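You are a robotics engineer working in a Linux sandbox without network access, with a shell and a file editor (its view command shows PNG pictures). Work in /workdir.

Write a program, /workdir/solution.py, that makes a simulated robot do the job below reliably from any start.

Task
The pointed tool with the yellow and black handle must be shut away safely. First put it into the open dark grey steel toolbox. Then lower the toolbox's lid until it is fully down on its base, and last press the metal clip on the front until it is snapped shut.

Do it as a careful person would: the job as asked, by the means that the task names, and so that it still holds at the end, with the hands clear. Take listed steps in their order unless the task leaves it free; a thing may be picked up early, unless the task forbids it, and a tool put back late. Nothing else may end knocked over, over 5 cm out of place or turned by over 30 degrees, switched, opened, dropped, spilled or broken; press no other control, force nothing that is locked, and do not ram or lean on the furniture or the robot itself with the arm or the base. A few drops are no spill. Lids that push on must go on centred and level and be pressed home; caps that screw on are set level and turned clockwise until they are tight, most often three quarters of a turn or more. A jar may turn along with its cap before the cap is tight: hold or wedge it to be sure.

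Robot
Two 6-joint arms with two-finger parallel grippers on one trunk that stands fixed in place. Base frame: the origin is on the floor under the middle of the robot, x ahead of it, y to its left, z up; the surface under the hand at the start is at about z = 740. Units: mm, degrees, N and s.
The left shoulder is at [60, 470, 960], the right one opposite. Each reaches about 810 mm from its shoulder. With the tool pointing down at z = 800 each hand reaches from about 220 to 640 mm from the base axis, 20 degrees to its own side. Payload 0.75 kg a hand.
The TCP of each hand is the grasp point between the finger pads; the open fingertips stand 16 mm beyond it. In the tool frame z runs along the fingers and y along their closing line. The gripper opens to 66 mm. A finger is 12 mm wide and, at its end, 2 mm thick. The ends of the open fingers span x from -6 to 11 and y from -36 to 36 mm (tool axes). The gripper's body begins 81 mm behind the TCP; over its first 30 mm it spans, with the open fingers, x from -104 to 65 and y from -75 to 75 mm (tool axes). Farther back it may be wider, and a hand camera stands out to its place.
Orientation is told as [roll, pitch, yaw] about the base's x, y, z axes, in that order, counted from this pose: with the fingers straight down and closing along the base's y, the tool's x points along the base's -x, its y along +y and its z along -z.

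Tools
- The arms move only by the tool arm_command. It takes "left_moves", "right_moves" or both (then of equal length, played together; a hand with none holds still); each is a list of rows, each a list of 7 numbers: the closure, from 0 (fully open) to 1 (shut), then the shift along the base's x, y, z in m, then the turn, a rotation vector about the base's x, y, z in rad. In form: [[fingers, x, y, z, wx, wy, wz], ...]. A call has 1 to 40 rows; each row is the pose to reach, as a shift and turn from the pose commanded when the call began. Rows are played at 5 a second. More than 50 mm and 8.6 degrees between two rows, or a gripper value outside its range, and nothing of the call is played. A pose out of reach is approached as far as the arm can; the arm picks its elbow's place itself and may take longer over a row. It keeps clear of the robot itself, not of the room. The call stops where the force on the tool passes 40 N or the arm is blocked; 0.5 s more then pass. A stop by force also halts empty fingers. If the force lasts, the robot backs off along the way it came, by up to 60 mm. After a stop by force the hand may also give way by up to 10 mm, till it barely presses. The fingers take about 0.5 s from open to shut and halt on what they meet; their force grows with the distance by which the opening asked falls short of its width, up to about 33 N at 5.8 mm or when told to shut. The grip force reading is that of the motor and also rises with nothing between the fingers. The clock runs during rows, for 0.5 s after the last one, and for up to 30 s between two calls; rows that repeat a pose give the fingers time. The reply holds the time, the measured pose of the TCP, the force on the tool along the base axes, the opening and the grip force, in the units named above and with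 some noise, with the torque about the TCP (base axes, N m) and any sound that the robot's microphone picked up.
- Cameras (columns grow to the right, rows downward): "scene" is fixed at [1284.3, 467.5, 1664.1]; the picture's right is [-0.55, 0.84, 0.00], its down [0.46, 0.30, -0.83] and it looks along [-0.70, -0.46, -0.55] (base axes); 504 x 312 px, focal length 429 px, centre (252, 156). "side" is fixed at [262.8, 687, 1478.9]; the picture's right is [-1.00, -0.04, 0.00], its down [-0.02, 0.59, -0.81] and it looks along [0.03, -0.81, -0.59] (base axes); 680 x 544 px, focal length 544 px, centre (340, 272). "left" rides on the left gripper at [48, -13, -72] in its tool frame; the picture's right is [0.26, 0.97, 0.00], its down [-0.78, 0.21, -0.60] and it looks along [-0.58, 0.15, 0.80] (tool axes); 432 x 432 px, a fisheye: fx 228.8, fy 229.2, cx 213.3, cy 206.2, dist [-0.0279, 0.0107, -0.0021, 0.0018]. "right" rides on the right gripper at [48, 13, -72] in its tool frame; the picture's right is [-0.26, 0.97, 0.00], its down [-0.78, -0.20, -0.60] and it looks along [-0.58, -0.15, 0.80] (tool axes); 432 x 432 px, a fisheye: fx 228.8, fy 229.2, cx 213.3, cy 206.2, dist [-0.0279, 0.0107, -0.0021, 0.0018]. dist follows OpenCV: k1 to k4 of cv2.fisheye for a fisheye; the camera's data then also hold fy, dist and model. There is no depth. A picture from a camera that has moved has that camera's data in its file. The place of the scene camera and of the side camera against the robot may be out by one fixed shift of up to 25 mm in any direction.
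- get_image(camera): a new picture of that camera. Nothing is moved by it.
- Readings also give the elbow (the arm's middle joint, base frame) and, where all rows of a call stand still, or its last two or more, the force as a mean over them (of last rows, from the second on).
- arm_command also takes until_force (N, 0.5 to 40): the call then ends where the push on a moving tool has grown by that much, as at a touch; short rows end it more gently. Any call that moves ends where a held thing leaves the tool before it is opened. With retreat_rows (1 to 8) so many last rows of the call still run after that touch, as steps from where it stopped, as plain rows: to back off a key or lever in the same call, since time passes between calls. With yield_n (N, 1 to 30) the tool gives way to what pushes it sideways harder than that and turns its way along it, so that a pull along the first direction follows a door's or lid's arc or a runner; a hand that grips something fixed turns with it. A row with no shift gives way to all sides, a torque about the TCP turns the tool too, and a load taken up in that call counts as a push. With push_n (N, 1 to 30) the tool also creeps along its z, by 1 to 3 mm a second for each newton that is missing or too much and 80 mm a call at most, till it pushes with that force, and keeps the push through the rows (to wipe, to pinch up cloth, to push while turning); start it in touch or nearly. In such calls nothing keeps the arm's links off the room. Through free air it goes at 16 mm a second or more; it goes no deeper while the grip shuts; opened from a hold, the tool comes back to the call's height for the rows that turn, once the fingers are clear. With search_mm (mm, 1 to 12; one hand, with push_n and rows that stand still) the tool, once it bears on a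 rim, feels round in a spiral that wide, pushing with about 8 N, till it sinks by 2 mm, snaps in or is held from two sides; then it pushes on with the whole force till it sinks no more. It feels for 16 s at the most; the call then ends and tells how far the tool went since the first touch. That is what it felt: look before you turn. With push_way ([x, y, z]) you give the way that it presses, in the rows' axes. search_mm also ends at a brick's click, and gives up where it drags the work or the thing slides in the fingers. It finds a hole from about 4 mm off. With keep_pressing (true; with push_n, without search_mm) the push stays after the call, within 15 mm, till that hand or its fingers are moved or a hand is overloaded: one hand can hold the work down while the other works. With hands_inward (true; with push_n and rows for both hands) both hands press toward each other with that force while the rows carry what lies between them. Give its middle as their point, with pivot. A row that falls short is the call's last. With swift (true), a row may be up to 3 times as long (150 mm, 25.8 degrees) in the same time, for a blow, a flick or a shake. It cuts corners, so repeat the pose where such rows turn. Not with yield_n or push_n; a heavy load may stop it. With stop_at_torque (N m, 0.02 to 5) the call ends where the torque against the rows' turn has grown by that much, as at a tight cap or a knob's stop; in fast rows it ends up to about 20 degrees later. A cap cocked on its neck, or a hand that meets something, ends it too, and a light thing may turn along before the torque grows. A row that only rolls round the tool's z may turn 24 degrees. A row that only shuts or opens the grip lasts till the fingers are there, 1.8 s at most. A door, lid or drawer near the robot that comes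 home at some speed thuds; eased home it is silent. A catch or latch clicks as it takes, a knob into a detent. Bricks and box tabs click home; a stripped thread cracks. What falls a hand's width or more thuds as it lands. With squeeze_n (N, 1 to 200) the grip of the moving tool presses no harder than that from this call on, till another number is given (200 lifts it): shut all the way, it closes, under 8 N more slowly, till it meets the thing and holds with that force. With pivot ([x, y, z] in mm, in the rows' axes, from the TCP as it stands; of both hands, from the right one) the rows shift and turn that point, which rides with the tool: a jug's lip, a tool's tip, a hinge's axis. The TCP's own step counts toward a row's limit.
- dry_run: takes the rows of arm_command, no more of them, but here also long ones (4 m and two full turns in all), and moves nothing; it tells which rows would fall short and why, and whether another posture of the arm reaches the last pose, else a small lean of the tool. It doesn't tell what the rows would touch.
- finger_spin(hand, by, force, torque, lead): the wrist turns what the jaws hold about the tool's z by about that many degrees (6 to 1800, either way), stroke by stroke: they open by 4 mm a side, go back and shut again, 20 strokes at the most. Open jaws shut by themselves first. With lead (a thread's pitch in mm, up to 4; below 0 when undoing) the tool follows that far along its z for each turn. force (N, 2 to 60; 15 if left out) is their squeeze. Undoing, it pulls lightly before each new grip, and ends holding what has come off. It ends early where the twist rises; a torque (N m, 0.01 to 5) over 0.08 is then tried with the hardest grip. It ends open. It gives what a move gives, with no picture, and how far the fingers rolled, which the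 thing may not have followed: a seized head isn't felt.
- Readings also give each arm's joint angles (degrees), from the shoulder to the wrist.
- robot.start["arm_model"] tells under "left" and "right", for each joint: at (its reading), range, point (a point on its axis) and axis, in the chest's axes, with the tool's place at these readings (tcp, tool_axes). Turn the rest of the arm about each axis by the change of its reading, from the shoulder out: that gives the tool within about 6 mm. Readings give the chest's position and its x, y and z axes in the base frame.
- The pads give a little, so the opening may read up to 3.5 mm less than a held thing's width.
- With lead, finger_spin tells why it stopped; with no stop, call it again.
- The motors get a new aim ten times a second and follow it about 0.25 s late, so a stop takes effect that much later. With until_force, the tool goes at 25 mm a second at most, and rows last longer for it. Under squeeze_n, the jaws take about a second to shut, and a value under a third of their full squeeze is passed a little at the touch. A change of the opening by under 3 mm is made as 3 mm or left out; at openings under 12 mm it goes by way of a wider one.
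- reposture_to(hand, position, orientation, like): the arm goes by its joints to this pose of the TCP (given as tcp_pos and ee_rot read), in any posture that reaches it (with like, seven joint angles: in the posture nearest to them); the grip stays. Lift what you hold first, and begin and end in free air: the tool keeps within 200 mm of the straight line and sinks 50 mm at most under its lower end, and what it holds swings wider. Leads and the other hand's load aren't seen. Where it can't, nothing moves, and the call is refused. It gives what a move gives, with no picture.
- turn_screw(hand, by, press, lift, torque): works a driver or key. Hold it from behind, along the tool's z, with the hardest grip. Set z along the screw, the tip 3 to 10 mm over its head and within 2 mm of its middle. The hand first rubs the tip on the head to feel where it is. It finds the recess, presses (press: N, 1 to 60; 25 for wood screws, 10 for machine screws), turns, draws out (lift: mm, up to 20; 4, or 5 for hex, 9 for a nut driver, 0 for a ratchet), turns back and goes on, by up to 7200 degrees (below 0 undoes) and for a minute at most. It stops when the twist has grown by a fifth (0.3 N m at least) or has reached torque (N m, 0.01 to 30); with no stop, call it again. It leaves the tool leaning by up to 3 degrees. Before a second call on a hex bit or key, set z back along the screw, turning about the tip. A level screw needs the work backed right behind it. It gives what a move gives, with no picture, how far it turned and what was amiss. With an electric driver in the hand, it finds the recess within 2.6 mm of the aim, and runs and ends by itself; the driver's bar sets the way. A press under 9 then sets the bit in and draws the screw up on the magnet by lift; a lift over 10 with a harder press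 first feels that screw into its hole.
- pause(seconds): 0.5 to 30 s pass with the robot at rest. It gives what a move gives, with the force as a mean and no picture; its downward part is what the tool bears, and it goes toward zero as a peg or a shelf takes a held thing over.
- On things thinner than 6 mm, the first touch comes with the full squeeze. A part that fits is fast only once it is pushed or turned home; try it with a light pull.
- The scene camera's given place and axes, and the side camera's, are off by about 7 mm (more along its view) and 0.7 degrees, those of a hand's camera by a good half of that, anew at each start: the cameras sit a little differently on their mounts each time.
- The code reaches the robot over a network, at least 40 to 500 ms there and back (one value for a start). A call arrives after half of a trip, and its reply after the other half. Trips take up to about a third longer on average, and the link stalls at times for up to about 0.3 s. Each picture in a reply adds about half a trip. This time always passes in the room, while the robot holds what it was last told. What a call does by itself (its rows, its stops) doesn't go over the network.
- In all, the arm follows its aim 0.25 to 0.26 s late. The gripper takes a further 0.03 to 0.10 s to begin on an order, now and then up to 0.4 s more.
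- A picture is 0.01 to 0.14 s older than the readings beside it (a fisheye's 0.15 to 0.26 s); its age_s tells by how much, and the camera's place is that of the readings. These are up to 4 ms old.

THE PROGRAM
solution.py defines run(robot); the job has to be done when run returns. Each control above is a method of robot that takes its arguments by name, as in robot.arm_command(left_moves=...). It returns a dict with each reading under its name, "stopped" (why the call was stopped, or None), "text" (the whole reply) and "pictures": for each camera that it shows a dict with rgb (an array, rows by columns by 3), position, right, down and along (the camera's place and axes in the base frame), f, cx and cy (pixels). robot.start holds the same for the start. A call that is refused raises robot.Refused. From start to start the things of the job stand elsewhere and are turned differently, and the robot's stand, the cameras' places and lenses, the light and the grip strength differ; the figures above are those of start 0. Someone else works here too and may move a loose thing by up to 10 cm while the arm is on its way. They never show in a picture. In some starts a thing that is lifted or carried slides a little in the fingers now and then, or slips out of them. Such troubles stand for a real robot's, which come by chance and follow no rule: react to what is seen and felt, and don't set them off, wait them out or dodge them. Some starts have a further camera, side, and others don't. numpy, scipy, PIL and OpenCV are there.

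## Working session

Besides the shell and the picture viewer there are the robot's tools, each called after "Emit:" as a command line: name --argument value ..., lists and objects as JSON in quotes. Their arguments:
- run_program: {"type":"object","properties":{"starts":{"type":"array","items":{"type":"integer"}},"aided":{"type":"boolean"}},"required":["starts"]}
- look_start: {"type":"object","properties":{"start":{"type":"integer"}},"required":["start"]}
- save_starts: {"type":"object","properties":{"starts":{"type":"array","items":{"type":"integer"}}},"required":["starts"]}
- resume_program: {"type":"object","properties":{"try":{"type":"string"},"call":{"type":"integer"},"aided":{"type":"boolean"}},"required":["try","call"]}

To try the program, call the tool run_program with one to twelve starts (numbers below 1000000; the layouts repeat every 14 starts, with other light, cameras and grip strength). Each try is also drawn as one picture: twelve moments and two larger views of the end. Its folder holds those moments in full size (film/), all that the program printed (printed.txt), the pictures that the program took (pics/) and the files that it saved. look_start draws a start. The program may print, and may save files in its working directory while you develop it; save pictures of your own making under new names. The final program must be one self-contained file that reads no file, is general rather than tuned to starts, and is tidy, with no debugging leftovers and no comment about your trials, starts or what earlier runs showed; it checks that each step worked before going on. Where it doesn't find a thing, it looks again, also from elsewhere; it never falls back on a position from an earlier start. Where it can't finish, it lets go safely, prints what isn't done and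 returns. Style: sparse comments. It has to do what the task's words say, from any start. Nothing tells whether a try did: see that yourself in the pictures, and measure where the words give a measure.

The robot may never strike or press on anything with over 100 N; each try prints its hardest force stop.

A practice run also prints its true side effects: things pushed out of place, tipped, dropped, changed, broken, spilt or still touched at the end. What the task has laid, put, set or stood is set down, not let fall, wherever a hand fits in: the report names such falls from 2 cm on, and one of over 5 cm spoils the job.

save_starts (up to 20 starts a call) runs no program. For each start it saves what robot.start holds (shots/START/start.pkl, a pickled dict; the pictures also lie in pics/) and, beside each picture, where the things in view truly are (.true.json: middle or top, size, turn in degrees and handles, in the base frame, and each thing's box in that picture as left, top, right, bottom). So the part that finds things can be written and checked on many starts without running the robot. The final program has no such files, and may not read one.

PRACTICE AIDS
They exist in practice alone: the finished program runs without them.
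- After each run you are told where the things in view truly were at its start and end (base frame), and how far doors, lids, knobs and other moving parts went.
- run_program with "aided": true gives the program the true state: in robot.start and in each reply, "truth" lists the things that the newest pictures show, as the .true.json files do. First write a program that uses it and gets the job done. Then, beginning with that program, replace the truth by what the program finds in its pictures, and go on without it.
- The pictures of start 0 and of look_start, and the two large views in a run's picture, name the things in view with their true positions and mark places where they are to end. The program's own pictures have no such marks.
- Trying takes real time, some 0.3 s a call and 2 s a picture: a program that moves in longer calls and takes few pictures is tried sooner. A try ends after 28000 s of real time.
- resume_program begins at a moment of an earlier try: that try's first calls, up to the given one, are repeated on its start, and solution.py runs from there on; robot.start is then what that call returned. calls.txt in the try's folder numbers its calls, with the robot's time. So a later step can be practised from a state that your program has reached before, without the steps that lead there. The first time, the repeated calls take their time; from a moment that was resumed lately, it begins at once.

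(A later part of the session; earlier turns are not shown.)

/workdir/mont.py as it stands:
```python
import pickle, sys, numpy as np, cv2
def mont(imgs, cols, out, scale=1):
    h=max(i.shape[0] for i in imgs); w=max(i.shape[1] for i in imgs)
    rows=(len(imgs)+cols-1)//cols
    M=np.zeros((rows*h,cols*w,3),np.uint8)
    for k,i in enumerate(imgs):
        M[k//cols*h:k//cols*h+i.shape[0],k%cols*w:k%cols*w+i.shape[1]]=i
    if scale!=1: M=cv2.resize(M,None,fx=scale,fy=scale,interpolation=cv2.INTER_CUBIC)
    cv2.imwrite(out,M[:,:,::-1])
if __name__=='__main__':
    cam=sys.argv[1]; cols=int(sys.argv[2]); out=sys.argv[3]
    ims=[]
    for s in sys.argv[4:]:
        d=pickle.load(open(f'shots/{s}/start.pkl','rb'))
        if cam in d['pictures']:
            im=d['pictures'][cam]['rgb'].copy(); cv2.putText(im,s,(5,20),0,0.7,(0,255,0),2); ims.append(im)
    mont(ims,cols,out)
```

View /workdir/v/a.png

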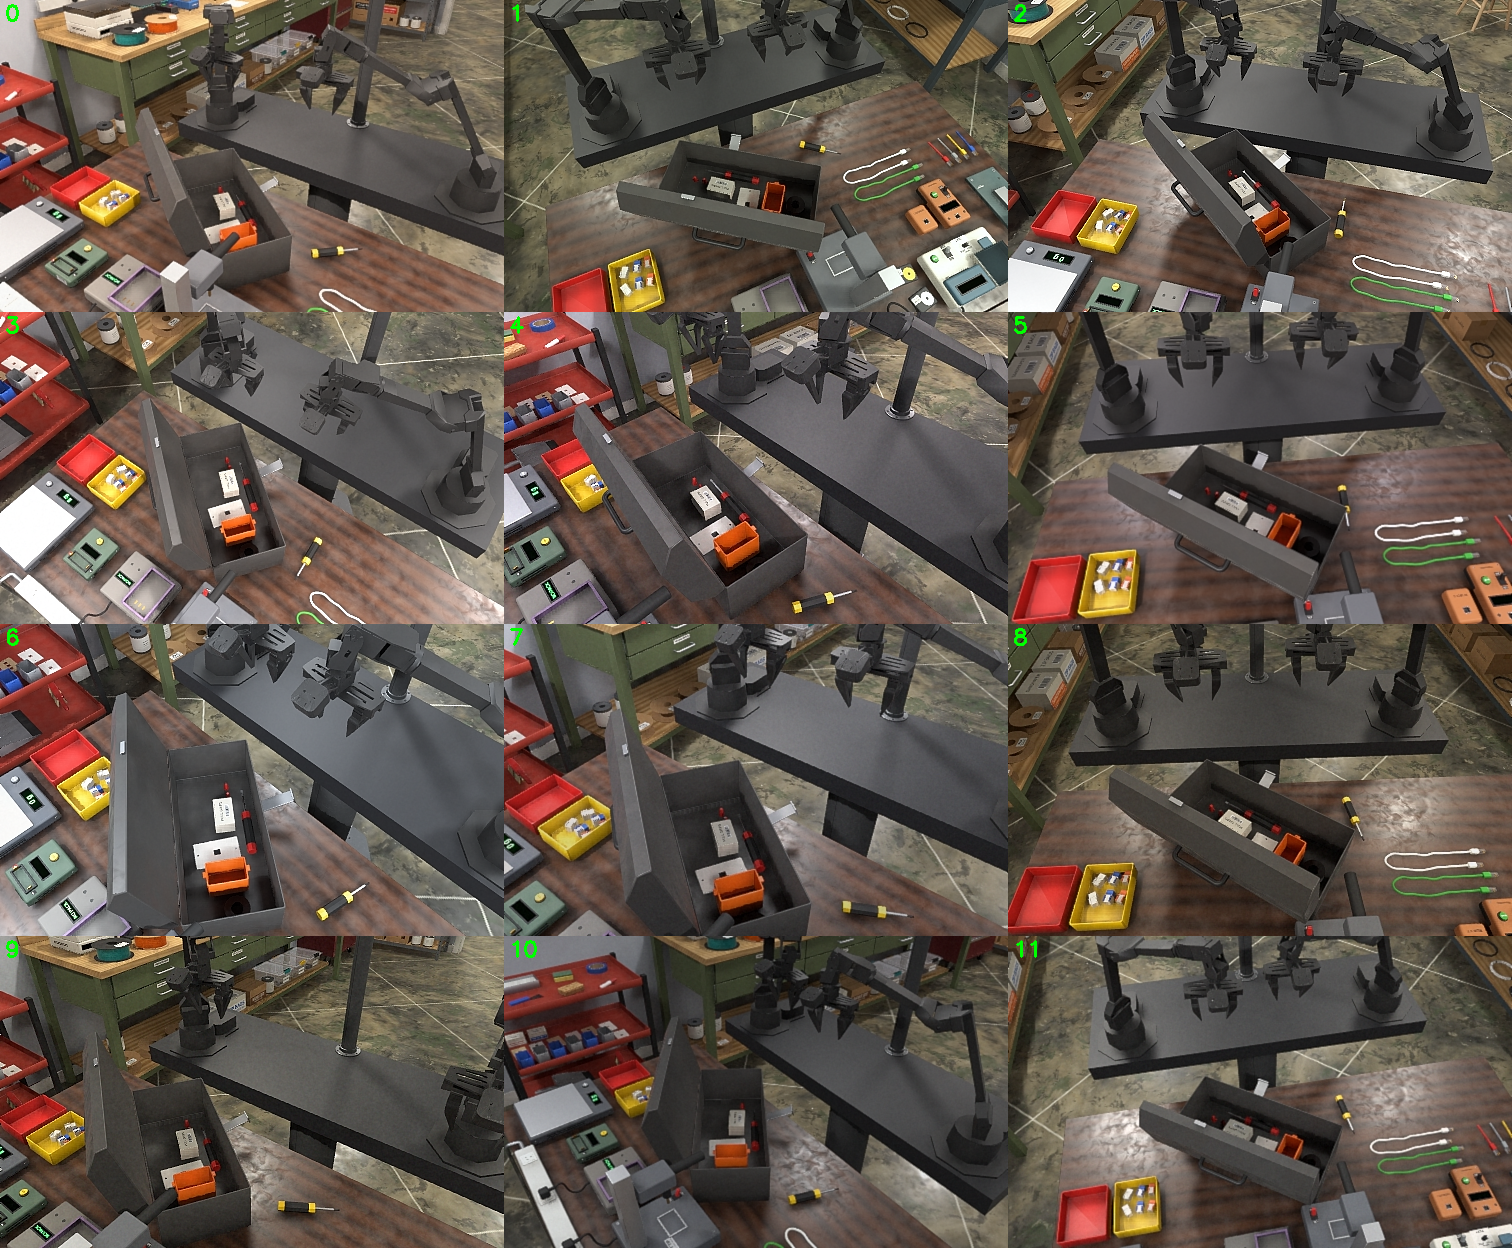

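View /workdir/v/b.png

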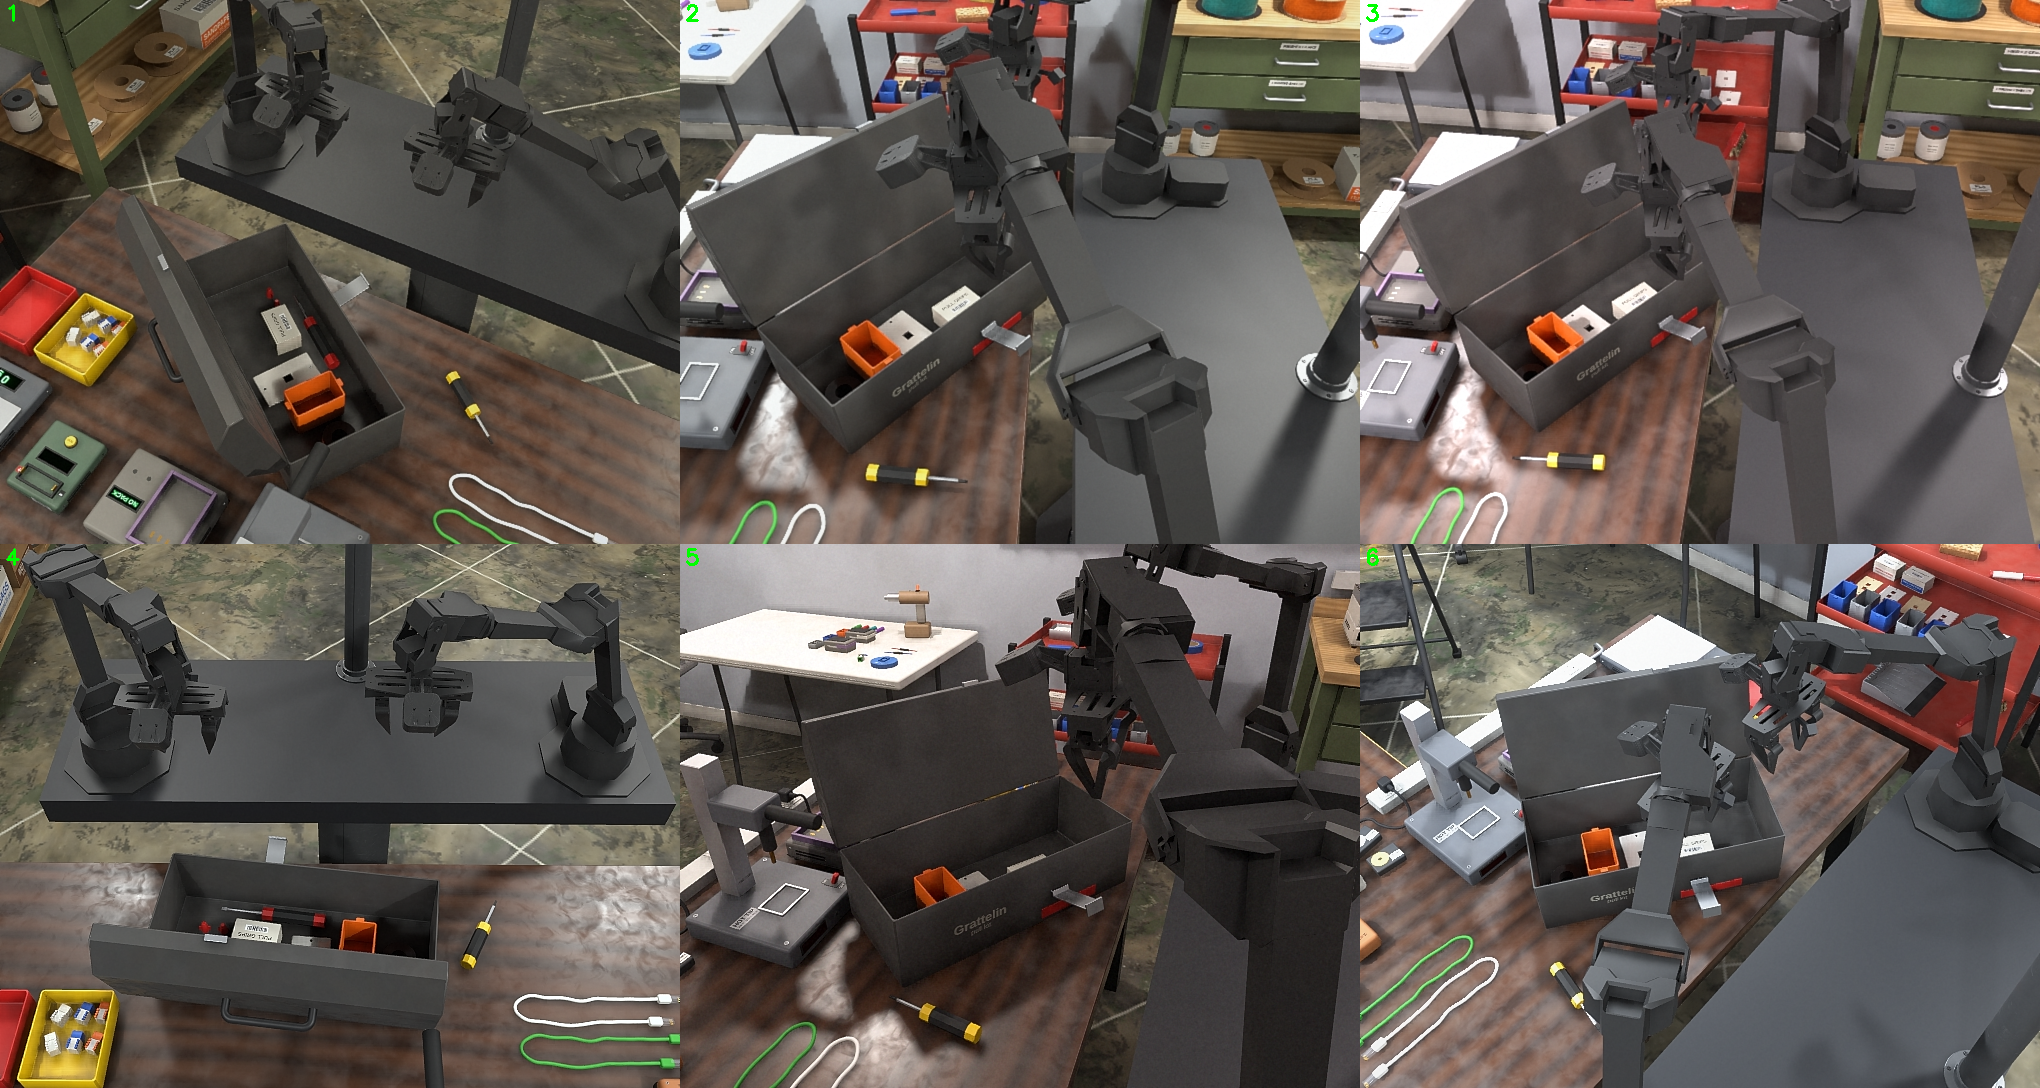

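View /workdir/v/c.png

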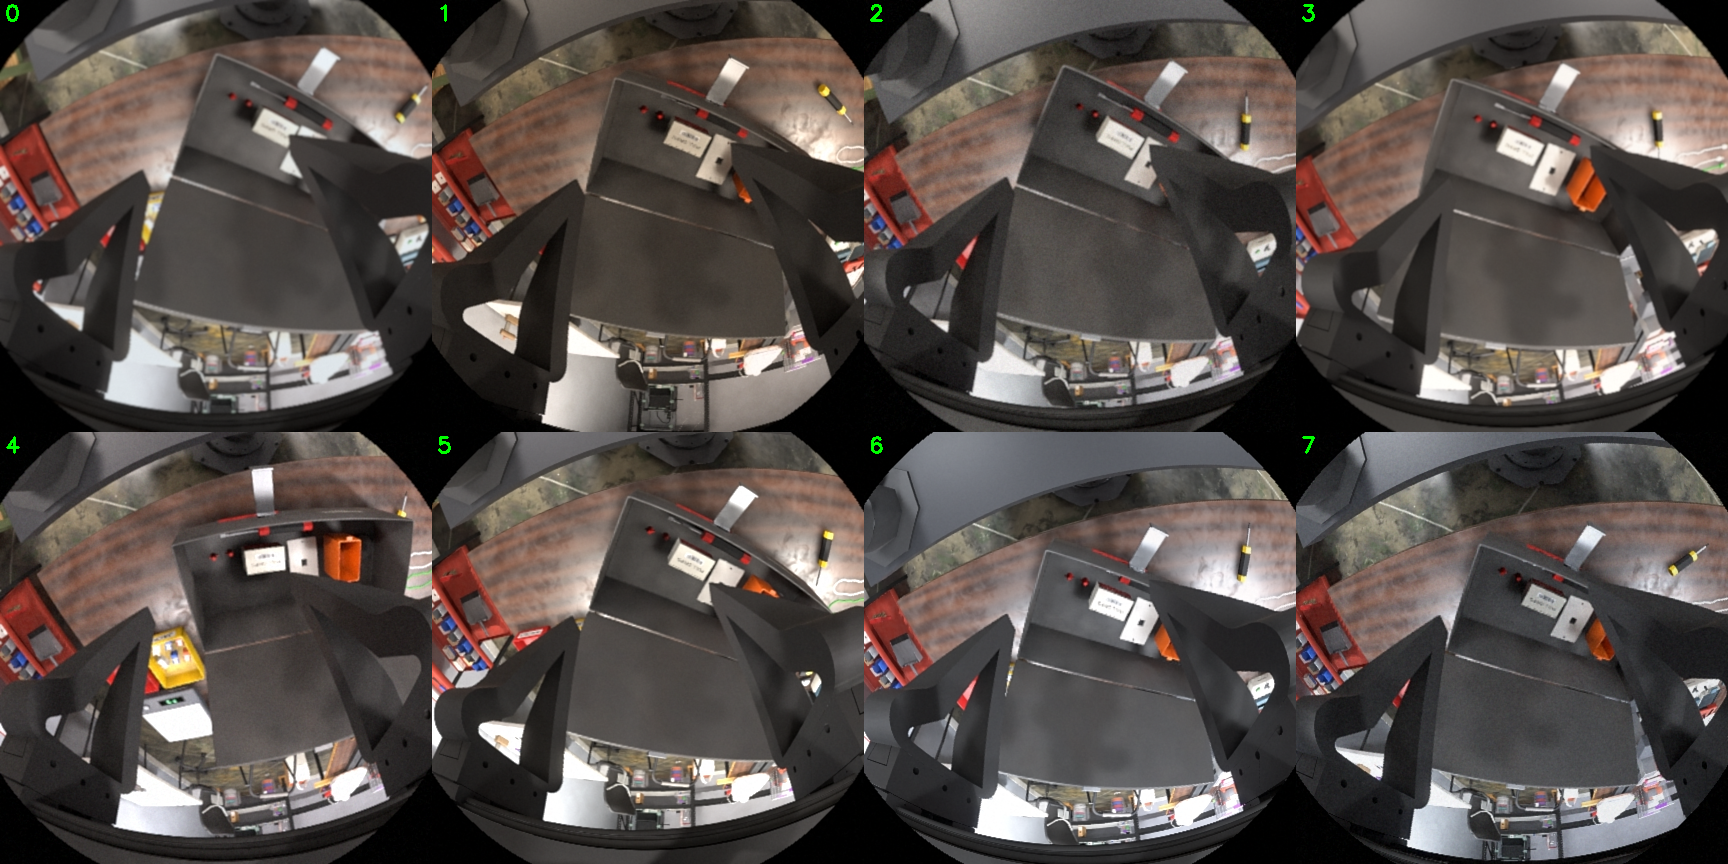

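```bash
cd /workdir; cat > lib.py <<'E'
import pickle, json, glob, numpy as np, cv2
from scipy.spatial.transform import Rotation as Rot
from mont import mont
def load(s):
    d=pickle.load(open(f'shots/{s}/start.pkl','rb'))
    th={}
    for f in glob.glob(f'shots/{s}/pics/*.true.json'):
        for t in json.load(open(f))['things']:
            th[t['name']]=t
    d['th']=th
    return d
def loadpic(png):
    c=json.load(open(png[:-4]+'.json'))
    c={k:(np.array(v) if isinstance(v,list) else v) for k,v in c.items()}
    c['rgb']=cv2.imread(png)[:,:,::-1].copy()
    return c
def project(c,P):
    R=np.array([c['right'],c['down'],c['along']])
    q=(np.asarray(P,float)-c['position'])@R.T
    if c.get('model')=='fisheye':
        r=np.hypot(q[...,0],q[...,1])+1e-9; t=np.arctan2(r,q[...,2]); k=c['dist']
        td=t*(1+k[0]*t**2+k[1]*t**4+k[2]*t**6+k[3]*t**8)
        return np.stack([c['cx']+c['f']*td*q[...,0]/r,c['cy']+c['fy']*td*q[...,1]/r],-1)
    return np.stack([c['cx']+c['f']*q[...,0]/q[...,2],c['cy']+c['f']*q[...,1]/q[...,2]],-1)
def rays(c,uv):
    uv=np.asarray(uv,float)
    R=np.array([c['right'],c['down'],c['along']])
    x=(uv[...,0]-c['cx'])/c['f']; y=(uv[...,1]-c['cy'])/c.get('fy',c['f'])
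    if c.get('model')=='fisheye':
        td=np.hypot(x,y)+1e-9; t=td.copy(); k=c['dist']
        for _ in range(8): t=td/(1+k[0]*t**2+k[1]*t**4+k[2]*t**6+k[3]*t**8)
        q=np.stack([np.sin(t)*x/td,np.sin(t)*y/td,np.cos(t)],-1)
    else:
        q=np.stack([x,y,np.ones_like(x)],-1); q/=np.linalg.norm(q,axis=-1,keepdims=True)
    return q@R
def onplane(c,uv,z):
    r=rays(c,uv); return c['position']+r*((z-c['position'][2])/r[...,2])[...,None]
def boxframe(th):
    t=th['steel toolbox']; y=np.radians(t['yaw']+180)
    a=np.array([np.cos(y),np.sin(y),0]); b=np.array([np.sin(y),-np.cos(y),0])
    return np.array([t['centre'][0],t['centre'][1],0.]),np.array([a,b,[0,0,1]])
E
cat > t1.py <<'E'
from lib import *
def lidpt(a,d,n,ang=105):
    t=np.radians(ang); return [a,105-d*np.cos(t)+n*np.sin(t),876+d*np.sin(t)+n*np.cos(t)]
def latpt(a,d,n,ang=70):
    t=np.radians(ang); return [a,-108-d*np.sin(t)-n*np.cos(t),800+d*np.cos(t)-n*np.sin(t)]
E=[]
for z in (740,875):
    c=[[-230,-105,z],[230,-105,z],[230,105,z],[-230,105,z]]
    E+=[(c[i],c[(i+1)%4]) for i in range(4)]
E+=[([a,b,740],[a,b,875]) for a in(-230,230) for b in (-105,105)]
for a in (-230,230):
    pr=[(0,0),(210,0),(210,32),(160,55),(50,55),(0,32)]
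    E+=[(lidpt(a,*pr[i]),lidpt(a,*pr[(i+1)%6])) for i in range(6)]
E+=[(lidpt(-230,*p),lidpt(230,*p)) for p in pr]
for a in (-81,-51): E+=[(latpt(a,0,0),latpt(a,95,0))]
ims=[]
for s,cam in [(1,'side'),(4,'side'),(5,'side'),(13,'side')]:
    d=load(s); c=d['pictures'][cam]; O,B=boxframe(d['th'])
    im=cv2.resize(c['rgb'],None,fx=3,fy=3,interpolation=cv2.INTER_CUBIC)
    im=(255*(im/255.)**0.6).astype(np.uint8)
    U=[]
    for p,q in E:
        P=np.linspace(p,q,12)@B+O; uv=(project(c,P)+.5)*3-.5; U.append(uv)
        for u in uv: cv2.circle(im,tuple(map(int,u)),1,(0,255,0),-1)
    U=np.vstack(U); lo=np.maximum(U.min(0)-40,0).astype(int); hi=(U.max(0)+40).astype(int)
    ims.append(im[lo[1]:hi[1],lo[0]:hi[0]])
mont(ims,2,'v/a.png',0.8)
E
python3 t1.py
```

```text
(no output)
```

View /workdir/v/a.png

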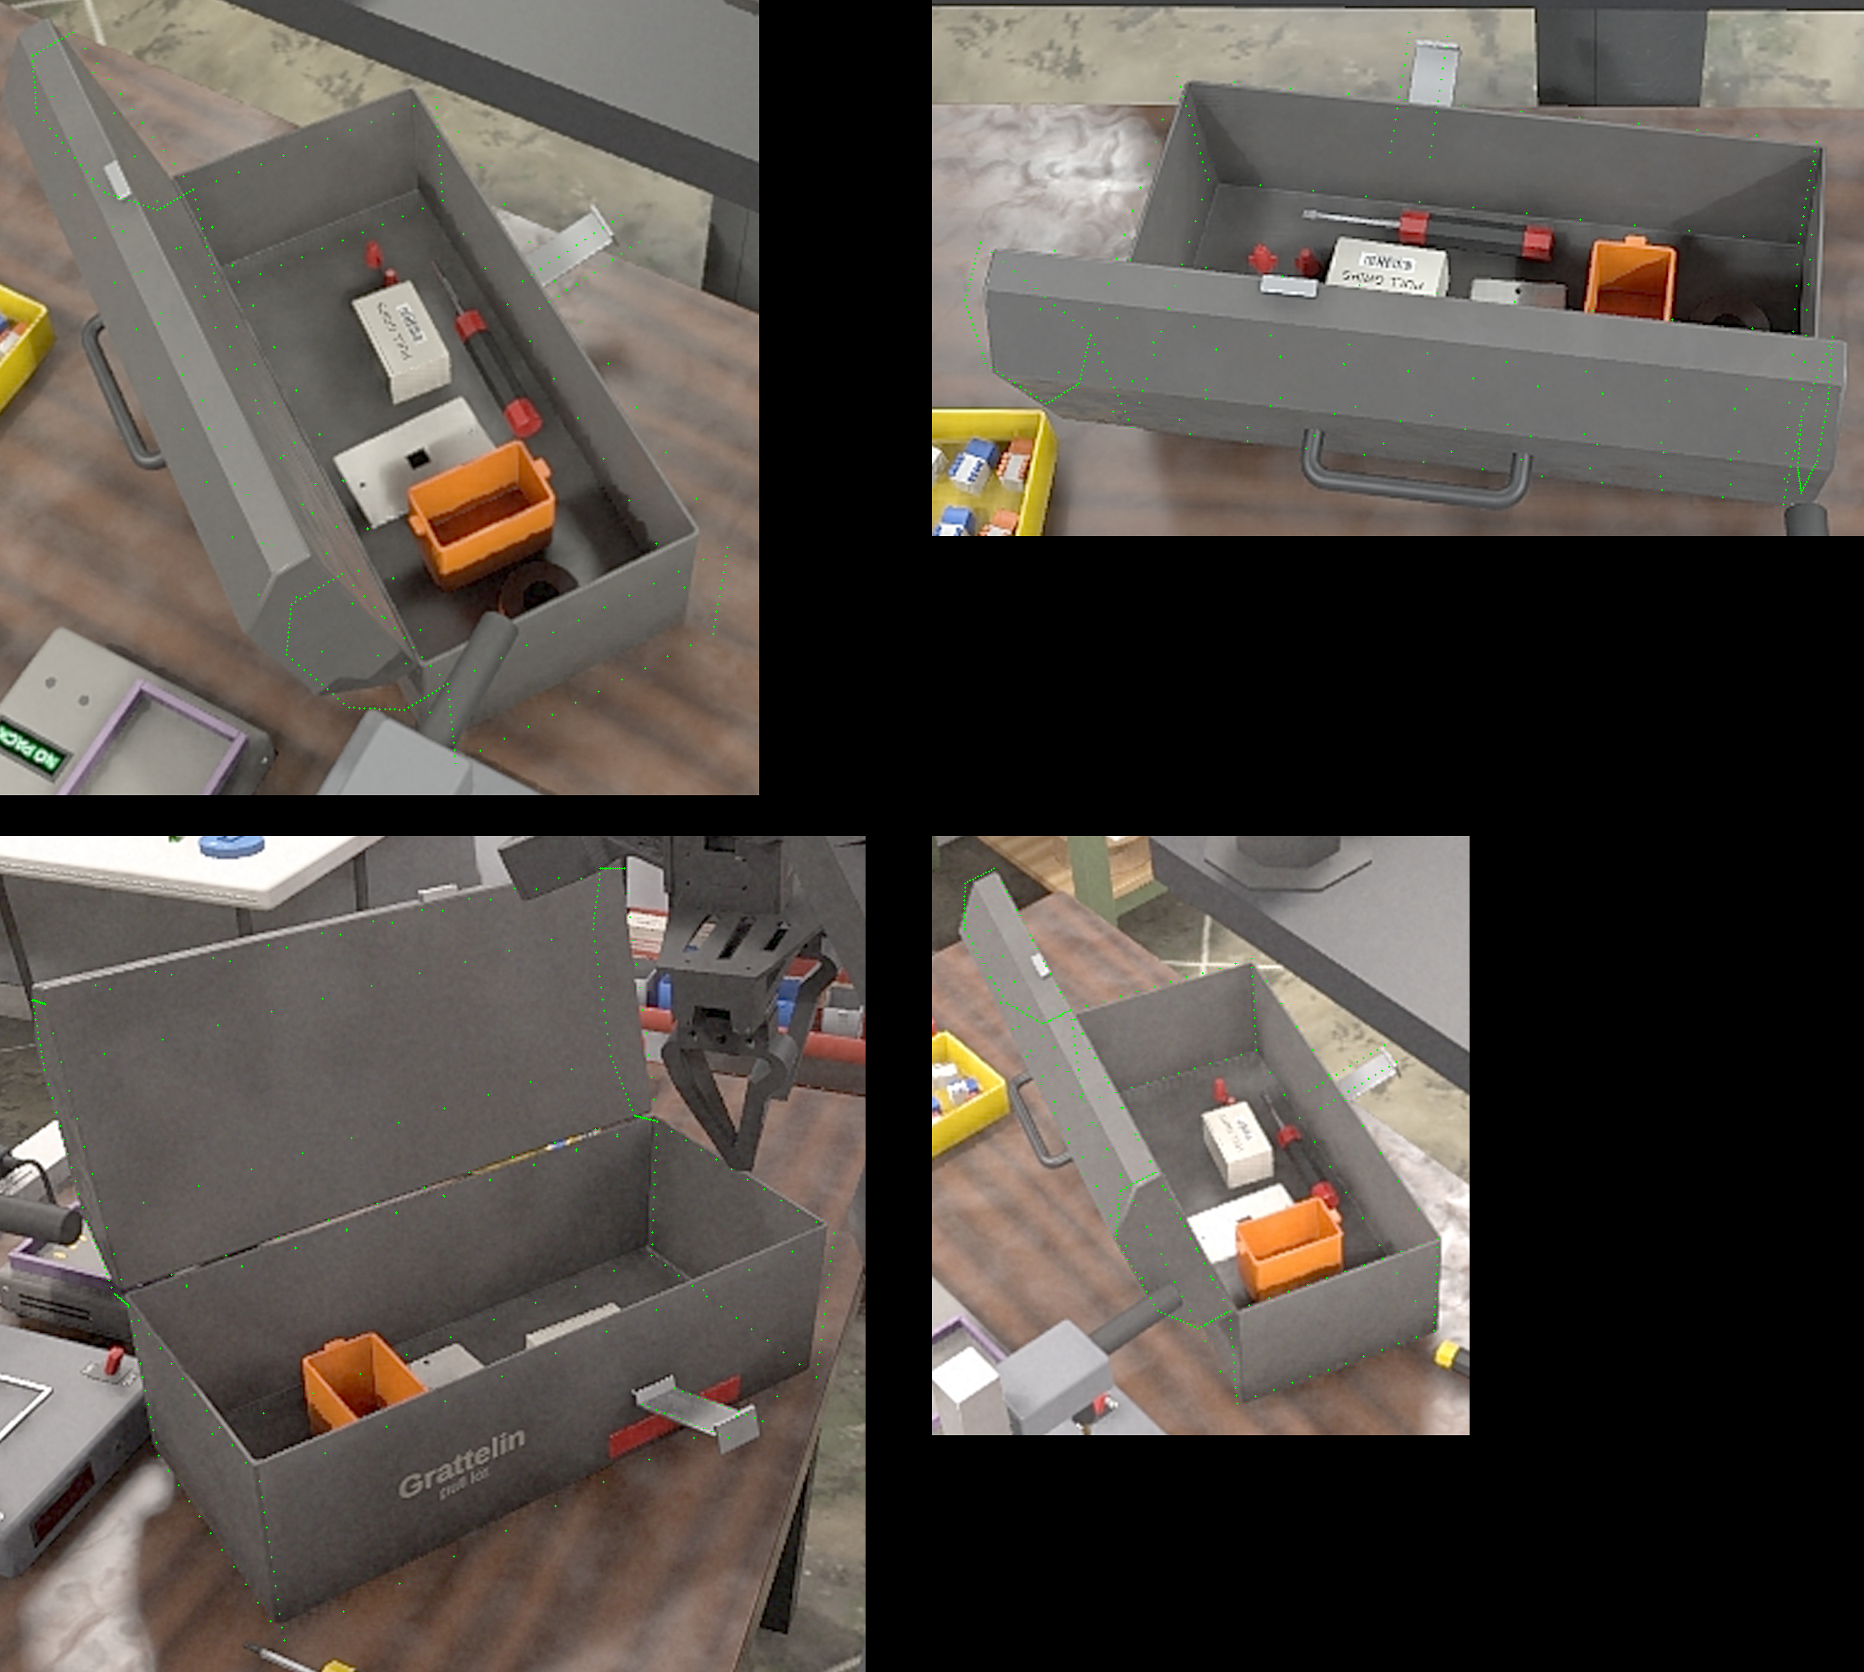

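```bash
cd /workdir; cat > t2.py <<'E'
from lib import *
import sys
ims=[]
for s in range(14):
    d=load(s)
    if s==1: continue
    if s==9: continue
    c=d['pictures']['side' if s in (4,13,12,3,8,7,2) else 'scene']
    xs=np.arange(150,750,1.5); ys=np.arange(-350,400,1.5)
    X,Y=np.meshgrid(xs,ys,indexing='ij')
    uv=project(c,np.stack([X,Y,X*0+740],-1)).astype(np.float32)
    im=cv2.remap(c['rgb'],uv[...,0],uv[...,1],cv2.INTER_CUBIC)
    px=lambda P:(int((P[1]+350)/1.5),int((P[0]-150)/1.5))
    for x in range(200,750,100): cv2.line(im,px((x,-350)),px((x,-330)),(255,255,0)); cv2.putText(im,str(x),px((x,-330)),0,.4,(255,255,0))
    for y in range(-300,400,100): cv2.putText(im,str(y),px((170,y)),0,.4,(255,255,0)); cv2.line(im,px((150,y)),px((170,y)),(255,255,0))
    O,B=boxframe(d['th'])
    cv2.polylines(im,[np.array([px(np.array([a,b,0])@B+O) for a,b in [(-230,-105),(230,-105),(230,105),(-230,105)]])],True,(0,255,0))
    cv2.polylines(im,[np.array([px(np.array([a,b,0])@B+O) for a,b in [(-84,-105),(-48,-105),(-48,-200),(-84,-200)]])],True,(0,255,0))
    for r in (600,680):
        cv2.circle(im,px((60,-470)),int(r/1.5),(255,0,0)); 
    cv2.circle(im,px((60,470)),400,(0,0,255))
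    cv2.putText(im,str(s),(450,380),0,.7,(0,255,0),2)
    ims.append(im)
mont(ims,4,'v/a.png')
E
python3 t2.py
```

```text
(no output)
```

View /workdir/v/a.png

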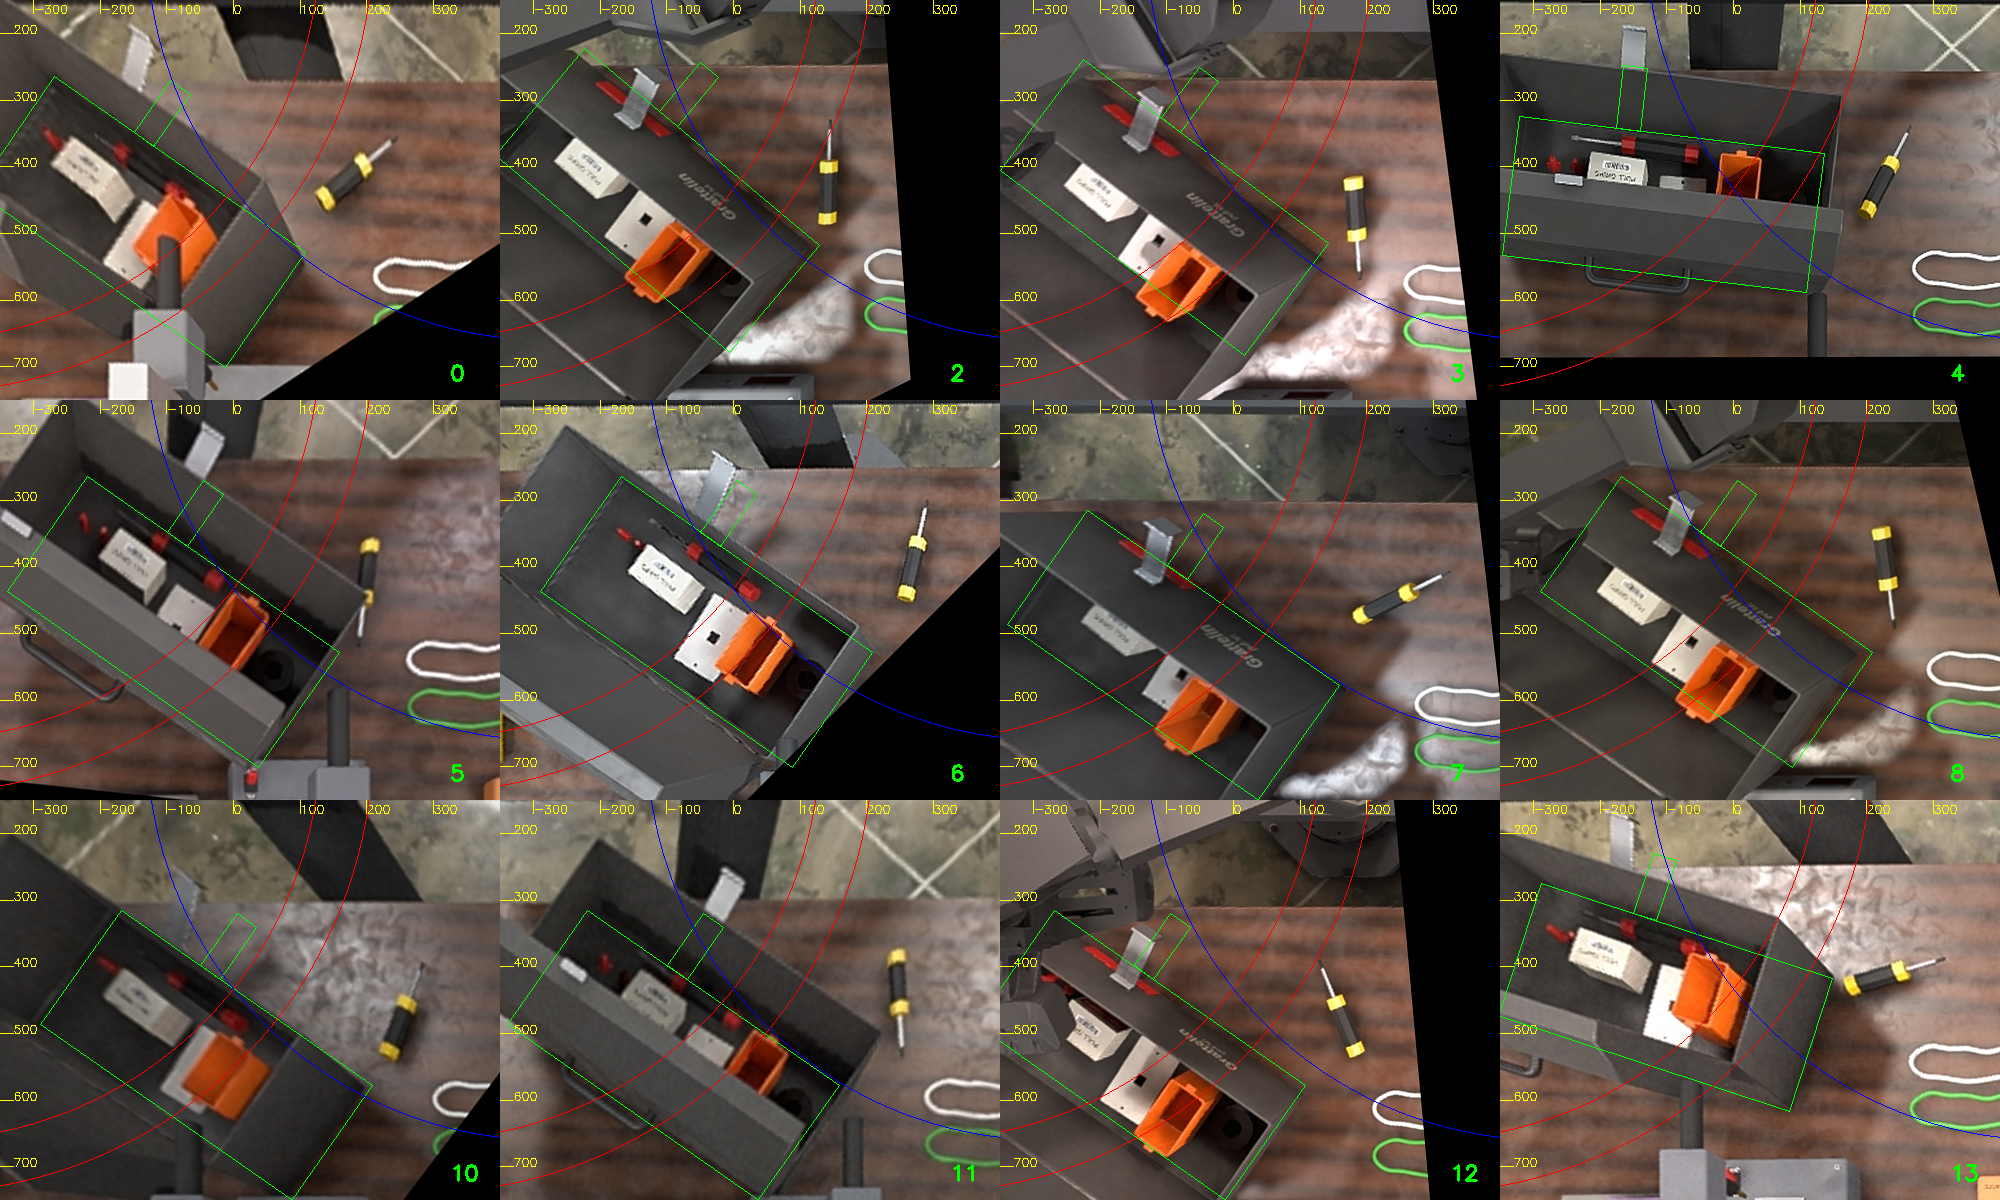

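```bash
cd /workdir; cat > core.py <<'E'
import numpy as np
from scipy.spatial.transform import Rotation as Rot
DOWN=np.diag([-1.,1.,-1.])
def unit(v):
    v=np.asarray(v,float); return v/np.linalg.norm(v)
def rot(v): return Rot.from_rotvec(v).as_matrix()
def rotvec(R): return Rot.from_matrix(R).as_rotvec()
def frame(z,y=None,x=None):
    z=unit(z)
    if y is None: y=np.cross(z,x)
    y=unit(np.asarray(y,float)-np.dot(y,z)*z)
    return np.column_stack([np.cross(y,z),y,z])
class Kin:
    def __init__(s,start,hand):
        m=start['arm_model'][hand]; k=[0,1,3,4,5,6]; c=np.array(start['chest position'])
        s.q0=np.radians(m['at'])[k]; s.lim=np.radians(m['range'])[k]
        s.pt=np.array(m['point'])[k]+c; s.ax=np.array([unit(m['axis'][i]) for i in k])
        s.p0=np.array(m['tcp'])+c; s.R0=Rot.from_matrix(np.array(m['tool_axes']).T).as_matrix()
    def fk(s,q):
        R=np.eye(3); t=np.zeros(3); P=[];A=[]
        Rs=Rot.from_rotvec(s.ax*(q-s.q0)[:,None]).as_matrix()
        for p,a,r in zip(s.pt,s.ax,Rs):
            P.append(R@p+t); A.append(R@a); t=t+R@(p-r@p); R=R@r
        return R@s.p0+t,R@s.R0,np.array(P),np.array(A)
    def ik(s,p,R,q):
        q=q.copy()
        for _ in range(60):
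            pp,RR,P,A=s.fk(q); e=np.r_[p-pp,200*rotvec(R@RR.T)]
            if np.abs(e).max()<.3: break
            J=np.vstack([np.cross(A,pp-P).T,200*A.T])
            dq=np.linalg.solve(J.T@J+100*np.eye(6),J.T@e)
            q=np.clip(q+dq*min(1,.4/np.abs(dq).max()),s.lim[:,0],s.lim[:,1])
        return q,np.linalg.norm(e)
class Arm:
    def __init__(s,robot,hand):
        s.r=robot; s.h=hand; s.kin=Kin(robot.start,hand); s.read(robot.start); s.cp,s.cR=s.p.copy(),s.R.copy(); s.g=float(np.clip(1-s.gap/66,0,1))
    def read(s,r):
        h=s.h; s.last=r
        s.p=np.array(r[h+'_tcp_pos'],float); s.R=Rot.from_euler('xyz',r[h+'_ee_rot'],degrees=True).as_matrix()@DOWN
        s.f=np.array(r[h+'_contact_force']); s.gap=r[h+'_finger_gap']; s.q=np.radians(r[h+'_joint angles'])[[0,1,3,4,5,6]]
    def path(s,poses,g=None,step=30,turn=7,hold=0,**kw):
        if g is not None: s.g=g
        seq=[];p0,R0=s.cp,s.cR
        for p,R in poses:
            w=rotvec(R@R0.T); n=int(max(1,np.ceil(np.linalg.norm(p-p0)/step),np.ceil(np.degrees(np.linalg.norm(w))/turn)))
            seq+=[(p0+(p-p0)*i/n,rot(w*i/n)@R0) for i in range(1,n+1)]; p0,R0=p,R
        seq+=[seq[-1]]*hold
        while seq:
            part,seq=seq[:40],seq[40:]
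            rows=[[s.g,*((p-s.cp)/1000),*rotvec(R@s.cR.T)] for p,R in part]
            r=s.r.arm_command(**{s.h+'_moves':np.array(rows).tolist()},**kw); s.read(r)
            if r['stopped']:
                print('STOP',r['stopped']); s.cp,s.cR=s.p.copy(),s.R.copy(); break
            s.cp,s.cR=part[-1]
        return r
    def go(s,p,R=None,**kw): return s.path([(np.array(p,float),s.cR if R is None else R)],**kw)
    def jgo(s,p,R,**kw):
        q0,_=s.kin.ik(s.cp,s.cR,s.q); q1,e=s.kin.ik(np.array(p,float),R,q0)
        print('ik',np.degrees(q1).round(),round(e,1))
        return s.path([s.kin.fk(q0+(q1-q0)*t)[:2] for t in np.linspace(0,1,9)[1:]],**kw)
    def err(s): return (s.p-s.cp).round(1),np.degrees(rotvec(s.R@s.cR.T)).round(1)
def truth(r,name):
    for t in r.get('truth',[]) if isinstance(r.get('truth'),list) else r['truth']['things']:
        if t['name']==name: return t
def boxframe_t(r):
    t=truth(r,'steel toolbox'); y=np.radians(t['yaw']+180)
    return np.array([t['centre'][0],t['centre'][1],0.]),np.array([[np.cos(y),np.sin(y),0],[np.sin(y),-np.cos(y),0],[0,0,1]])
def lidpt(a,d,n,ang):
    t=np.radians(ang); return np.array([a,105-d*np.cos(t)+n*np.sin(t),876+d*np.sin(t)+n*np.cos(t)])
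def latpt(a,d,n,ang):
    t=np.radians(ang); return np.array([a,-108-d*np.sin(t)-n*np.cos(t),800+d*np.cos(t)-n*np.sin(t)])
E
cat > e1.py <<'E'
def run(robot):
    R=Arm(robot,'right'); L=Arm(robot,'left')
    O,B=boxframe_t(robot.start); W=lambda v:np.array(v,float)@B+O; V=lambda v:np.array(v,float)@B
    L.jgo([330,330,1100],DOWN)
    Rr=frame(V([.35,.25,-1]),x=V([-1,0,0]))
    r=R.jgo(W([-180,60,1150]),Rr,g=1); print(r['text']); print(list(r['pictures']))
    R.go(W([-180,225,1140]));print(R.err())
    R.go(W(lidpt(-180,185,70,105)));print(R.err(),R.f)
    for a0,a1 in [(105,85),(85,70),(70,55),(55,40),(40,25),(25,10),(10,-3)]:
        r=R.path([(W(lidpt(-180,190,45,a)),Rr) for a in np.linspace(a0,a1,6)])
        print(a1,R.err(),R.f,[l for l in r['text'].split('\n') if 'sound' in l.lower()])
        r=R.path([(W(lidpt(-180,190,45,a1+8)),Rr)],hold=5)
        r=robot.get_image(camera='side'); t=truth(r,'steel toolbox lid'); print('  lid',t['now'],truth(r,'steel toolbox')['centre'])
        if t['now']<3: break
    print(r['text'])
E
cat core.py e1.py > solution.py
```

```text
(no output)
```

Emit:
run_program --starts '[0]' --aided true

```text
start 0: the program ran to its end; ended at 22 s after 13 calls; force stops 0; side effects: none; picture: runs/002_start0/film.png
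truly, at the start (base frame, mm): punch-down tool middle [398.0, 190.0, 752.0], turned 131.0 degrees; steel toolbox middle [483.0, -140.0, 807.0], turned -125.0 degrees; steel toolbox lid middle [613.0, -231.0, 970.0], turned to 105.0 degrees (shut 0.0, open 105.0); toolbox latch middle [319.0, -105.0, 809.0], turned to 70.0 degrees (shut 0.0, open 70.0); wire nut middle [354.0, -262.0, 755.0], turned -119.0 degrees; wire nut middle [373.0, -234.0, 755.0], turned -124.0 degrees; pull grip box middle [426.0, -192.0, 764.0], turned -127.0 degrees; screwdriver middle [390.0, -144.0, 756.0], turned -126.0 degrees; wall plate middle [506.0, -132.0, 747.0], turned -123.0 degrees
truly, at the end (base frame, mm): punch-down tool middle [398.0, 190.0, 752.0], turned 131.0 degrees; steel toolbox middle [483.0, -140.0, 807.0], turned -125.0 degrees; steel toolbox lid middle [483.0, -140.0, 904.0], turned to -0.0 degrees (shut 0.0, open 105.0); toolbox latch middle [319.0, -105.0, 809.0], turned to 70.0 degrees (shut 0.0, open 70.0); pull grip box middle [426.0, -192.0, 764.0], turned -127.0 degrees; keystone jack middle [566.0, -470.0, 755.0], turned -98.0 degrees; keystone jack middle [567.0, -501.0, 755.0], turned -107.0 degrees; keystone jack middle [618.0, -472.0, 755.0], turned -108.0 degrees; keystone jack middle [571.0, -537.0, 755.0], turned -114.0 degrees; keystone jack middle [616.0, -504.0, 755.0], turned -97.0 degrees; jacks bin middle [615.0, -510.0, 762.0], turned -90.0 degrees; outlet box middle [542.0, -56.0, 778.0], turned -125.0 degrees; white test lead middle [551.0, 324.0, 743.0]; keystone jack middle [620.0, -541.0, 755.0], turned -65.0 degrees
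truly, parts that move: steel toolbox lid turns from 0 (shut) to 105 (open) degrees: 105 at the start, -0 to 105 on the way, -0 at the end; toolbox latch turns from 0 (shut) to 70 (open) degrees: 70 at the start, 70 to 70 on the way, 70 at the end; cell tester test button slides from 0 (shut) to 3 (open) mm: -0 at the start, -0 to -0 on the way, -0 at the end
ik [ 27. -10.  94.   0.  97.  27.] 0.1
ik [ 22.  -6.  83.  -1.  80. -35.] 0.0
time_s: 7.6
left_tcp_pos: [331.3, 331.0, 1100.6]
left_ee_rot: [-0.2, 1.1, 0.1]
left_contact_force: [9.6, -4.9, 5.8]
left_ft_torque: [0.19, 0.2, 0.03]
left_finger_gap: 66.1
left_grip_force: 0.0
left_joint angles: [26.7, -9.4, 0.0, 92.7, 0.7, 97.5, 26.8]
left_elbow: [69.2, 465.9, 1266.1]
right_tcp_pos: [432.0, -319.9, 1140.8]
right_ee_rot: [-12.9, -17.0, 59.4]
right_contact_force: [9.4, 5.0, 4.0]
right_ft_torque: [-0.03, 0.37, -0.03]
right_finger_gap: 0.0
right_grip_force: 25.3
right_joint angles: [22.1, -4.5, 0.0, 82.3, -0.3, 81.0, -35.4]
right_elbow: [93.2, -456.9, 1264.1]
right joints allow a turn about the tool's z of: [210.0, -140.0]
chest position: [0.0, -0.0, 960.0]
chest axes: [[1.0, 0.0, 0.0], [0.0, 1.0, 0.0], [0.0, 0.0, 1.0]]
[]
(array([-4.1,  1.6, -2.9]), array([0.5, 0.9, 0.3]))
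(array([ 2. , -1.5, -8.9]), array([0.8, 1.6, 0.1])) [21.2  0.  10.8]
85 (array([  6.1,  -3.7, -10.8]), array([0.3, 1.8, 0.3])) [19.8  1.1  3.9] []
  lid 80.1 [483.0, -140.0, 807.0]
70 (array([ 3. , -2.6, -8.6]), array([0.2, 1.9, 0.5])) [17.4  3.7  6.5] []
  lid 63.3 [483.0, -140.0, 807.0]
55 (array([ 1.7, -1.9, -6.5]), array([0.1, 1.8, 0.4])) [15.5  6.5  6.4] []
  lid -0.0 [483.0, -140.0, 807.0]
taken
```

View /workdir/runs/002_start0/film.png

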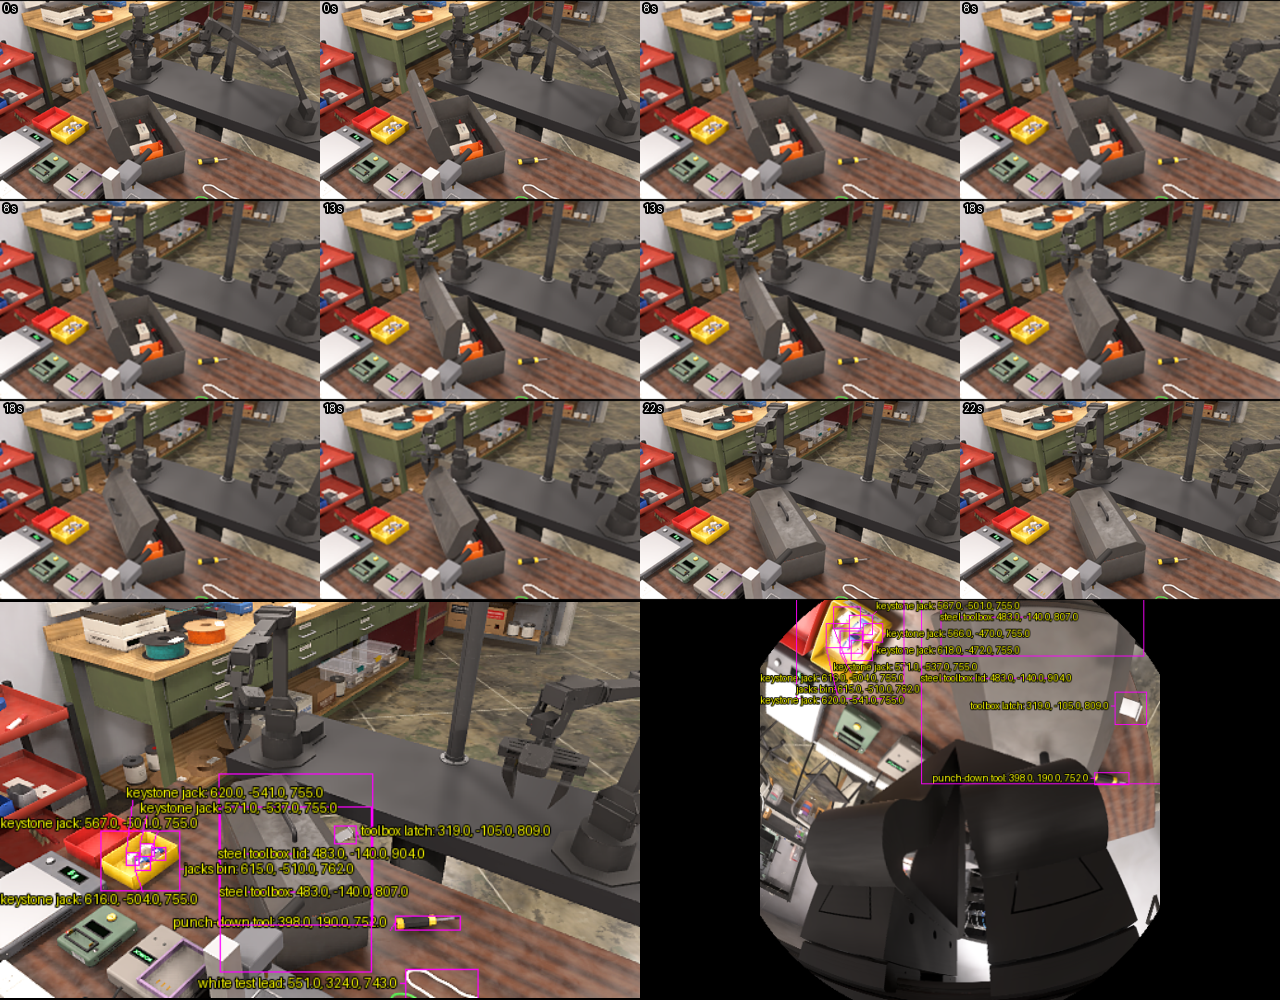

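```bash
cd /workdir; ls runs/002_start0 runs/002_start0/*/; cat runs/002_start0/calls.txt | cut -c1-200
```

```text
runs/002_start0:
calls.txt
film
film.png
pics
printed.txt
solution.py

runs/002_start0/film/:
00_0s.png
01_0s.png
02_8s.png
03_8s.png
04_8s.png
05_13s.png
06_13s.png
07_18s.png
08_18s.png
09_18s.png
10_22s.png
11_22s.png

runs/002_start0/pics/:
000_left.json
000_left.png
000_right.json
000_right.png
000_scene.json
000_scene.png
000_side.json
000_side.png
009_side.json
009_side.png
013_side.json
013_side.png
016_side.json
016_side.png
1 3.8 s arm_command
2 7.6 s arm_command
3 9.4 s arm_command
4 10.8 s arm_command
5 12.6 s arm_command
6 14.4 s arm_command
7 14.5 s get_image
8 16.4 s arm_command
9 18.2 s arm_command
10 18.3 s get_image
11 20.1 s arm_command
12 21.9 s arm_command
13 22.0 s get_image
```

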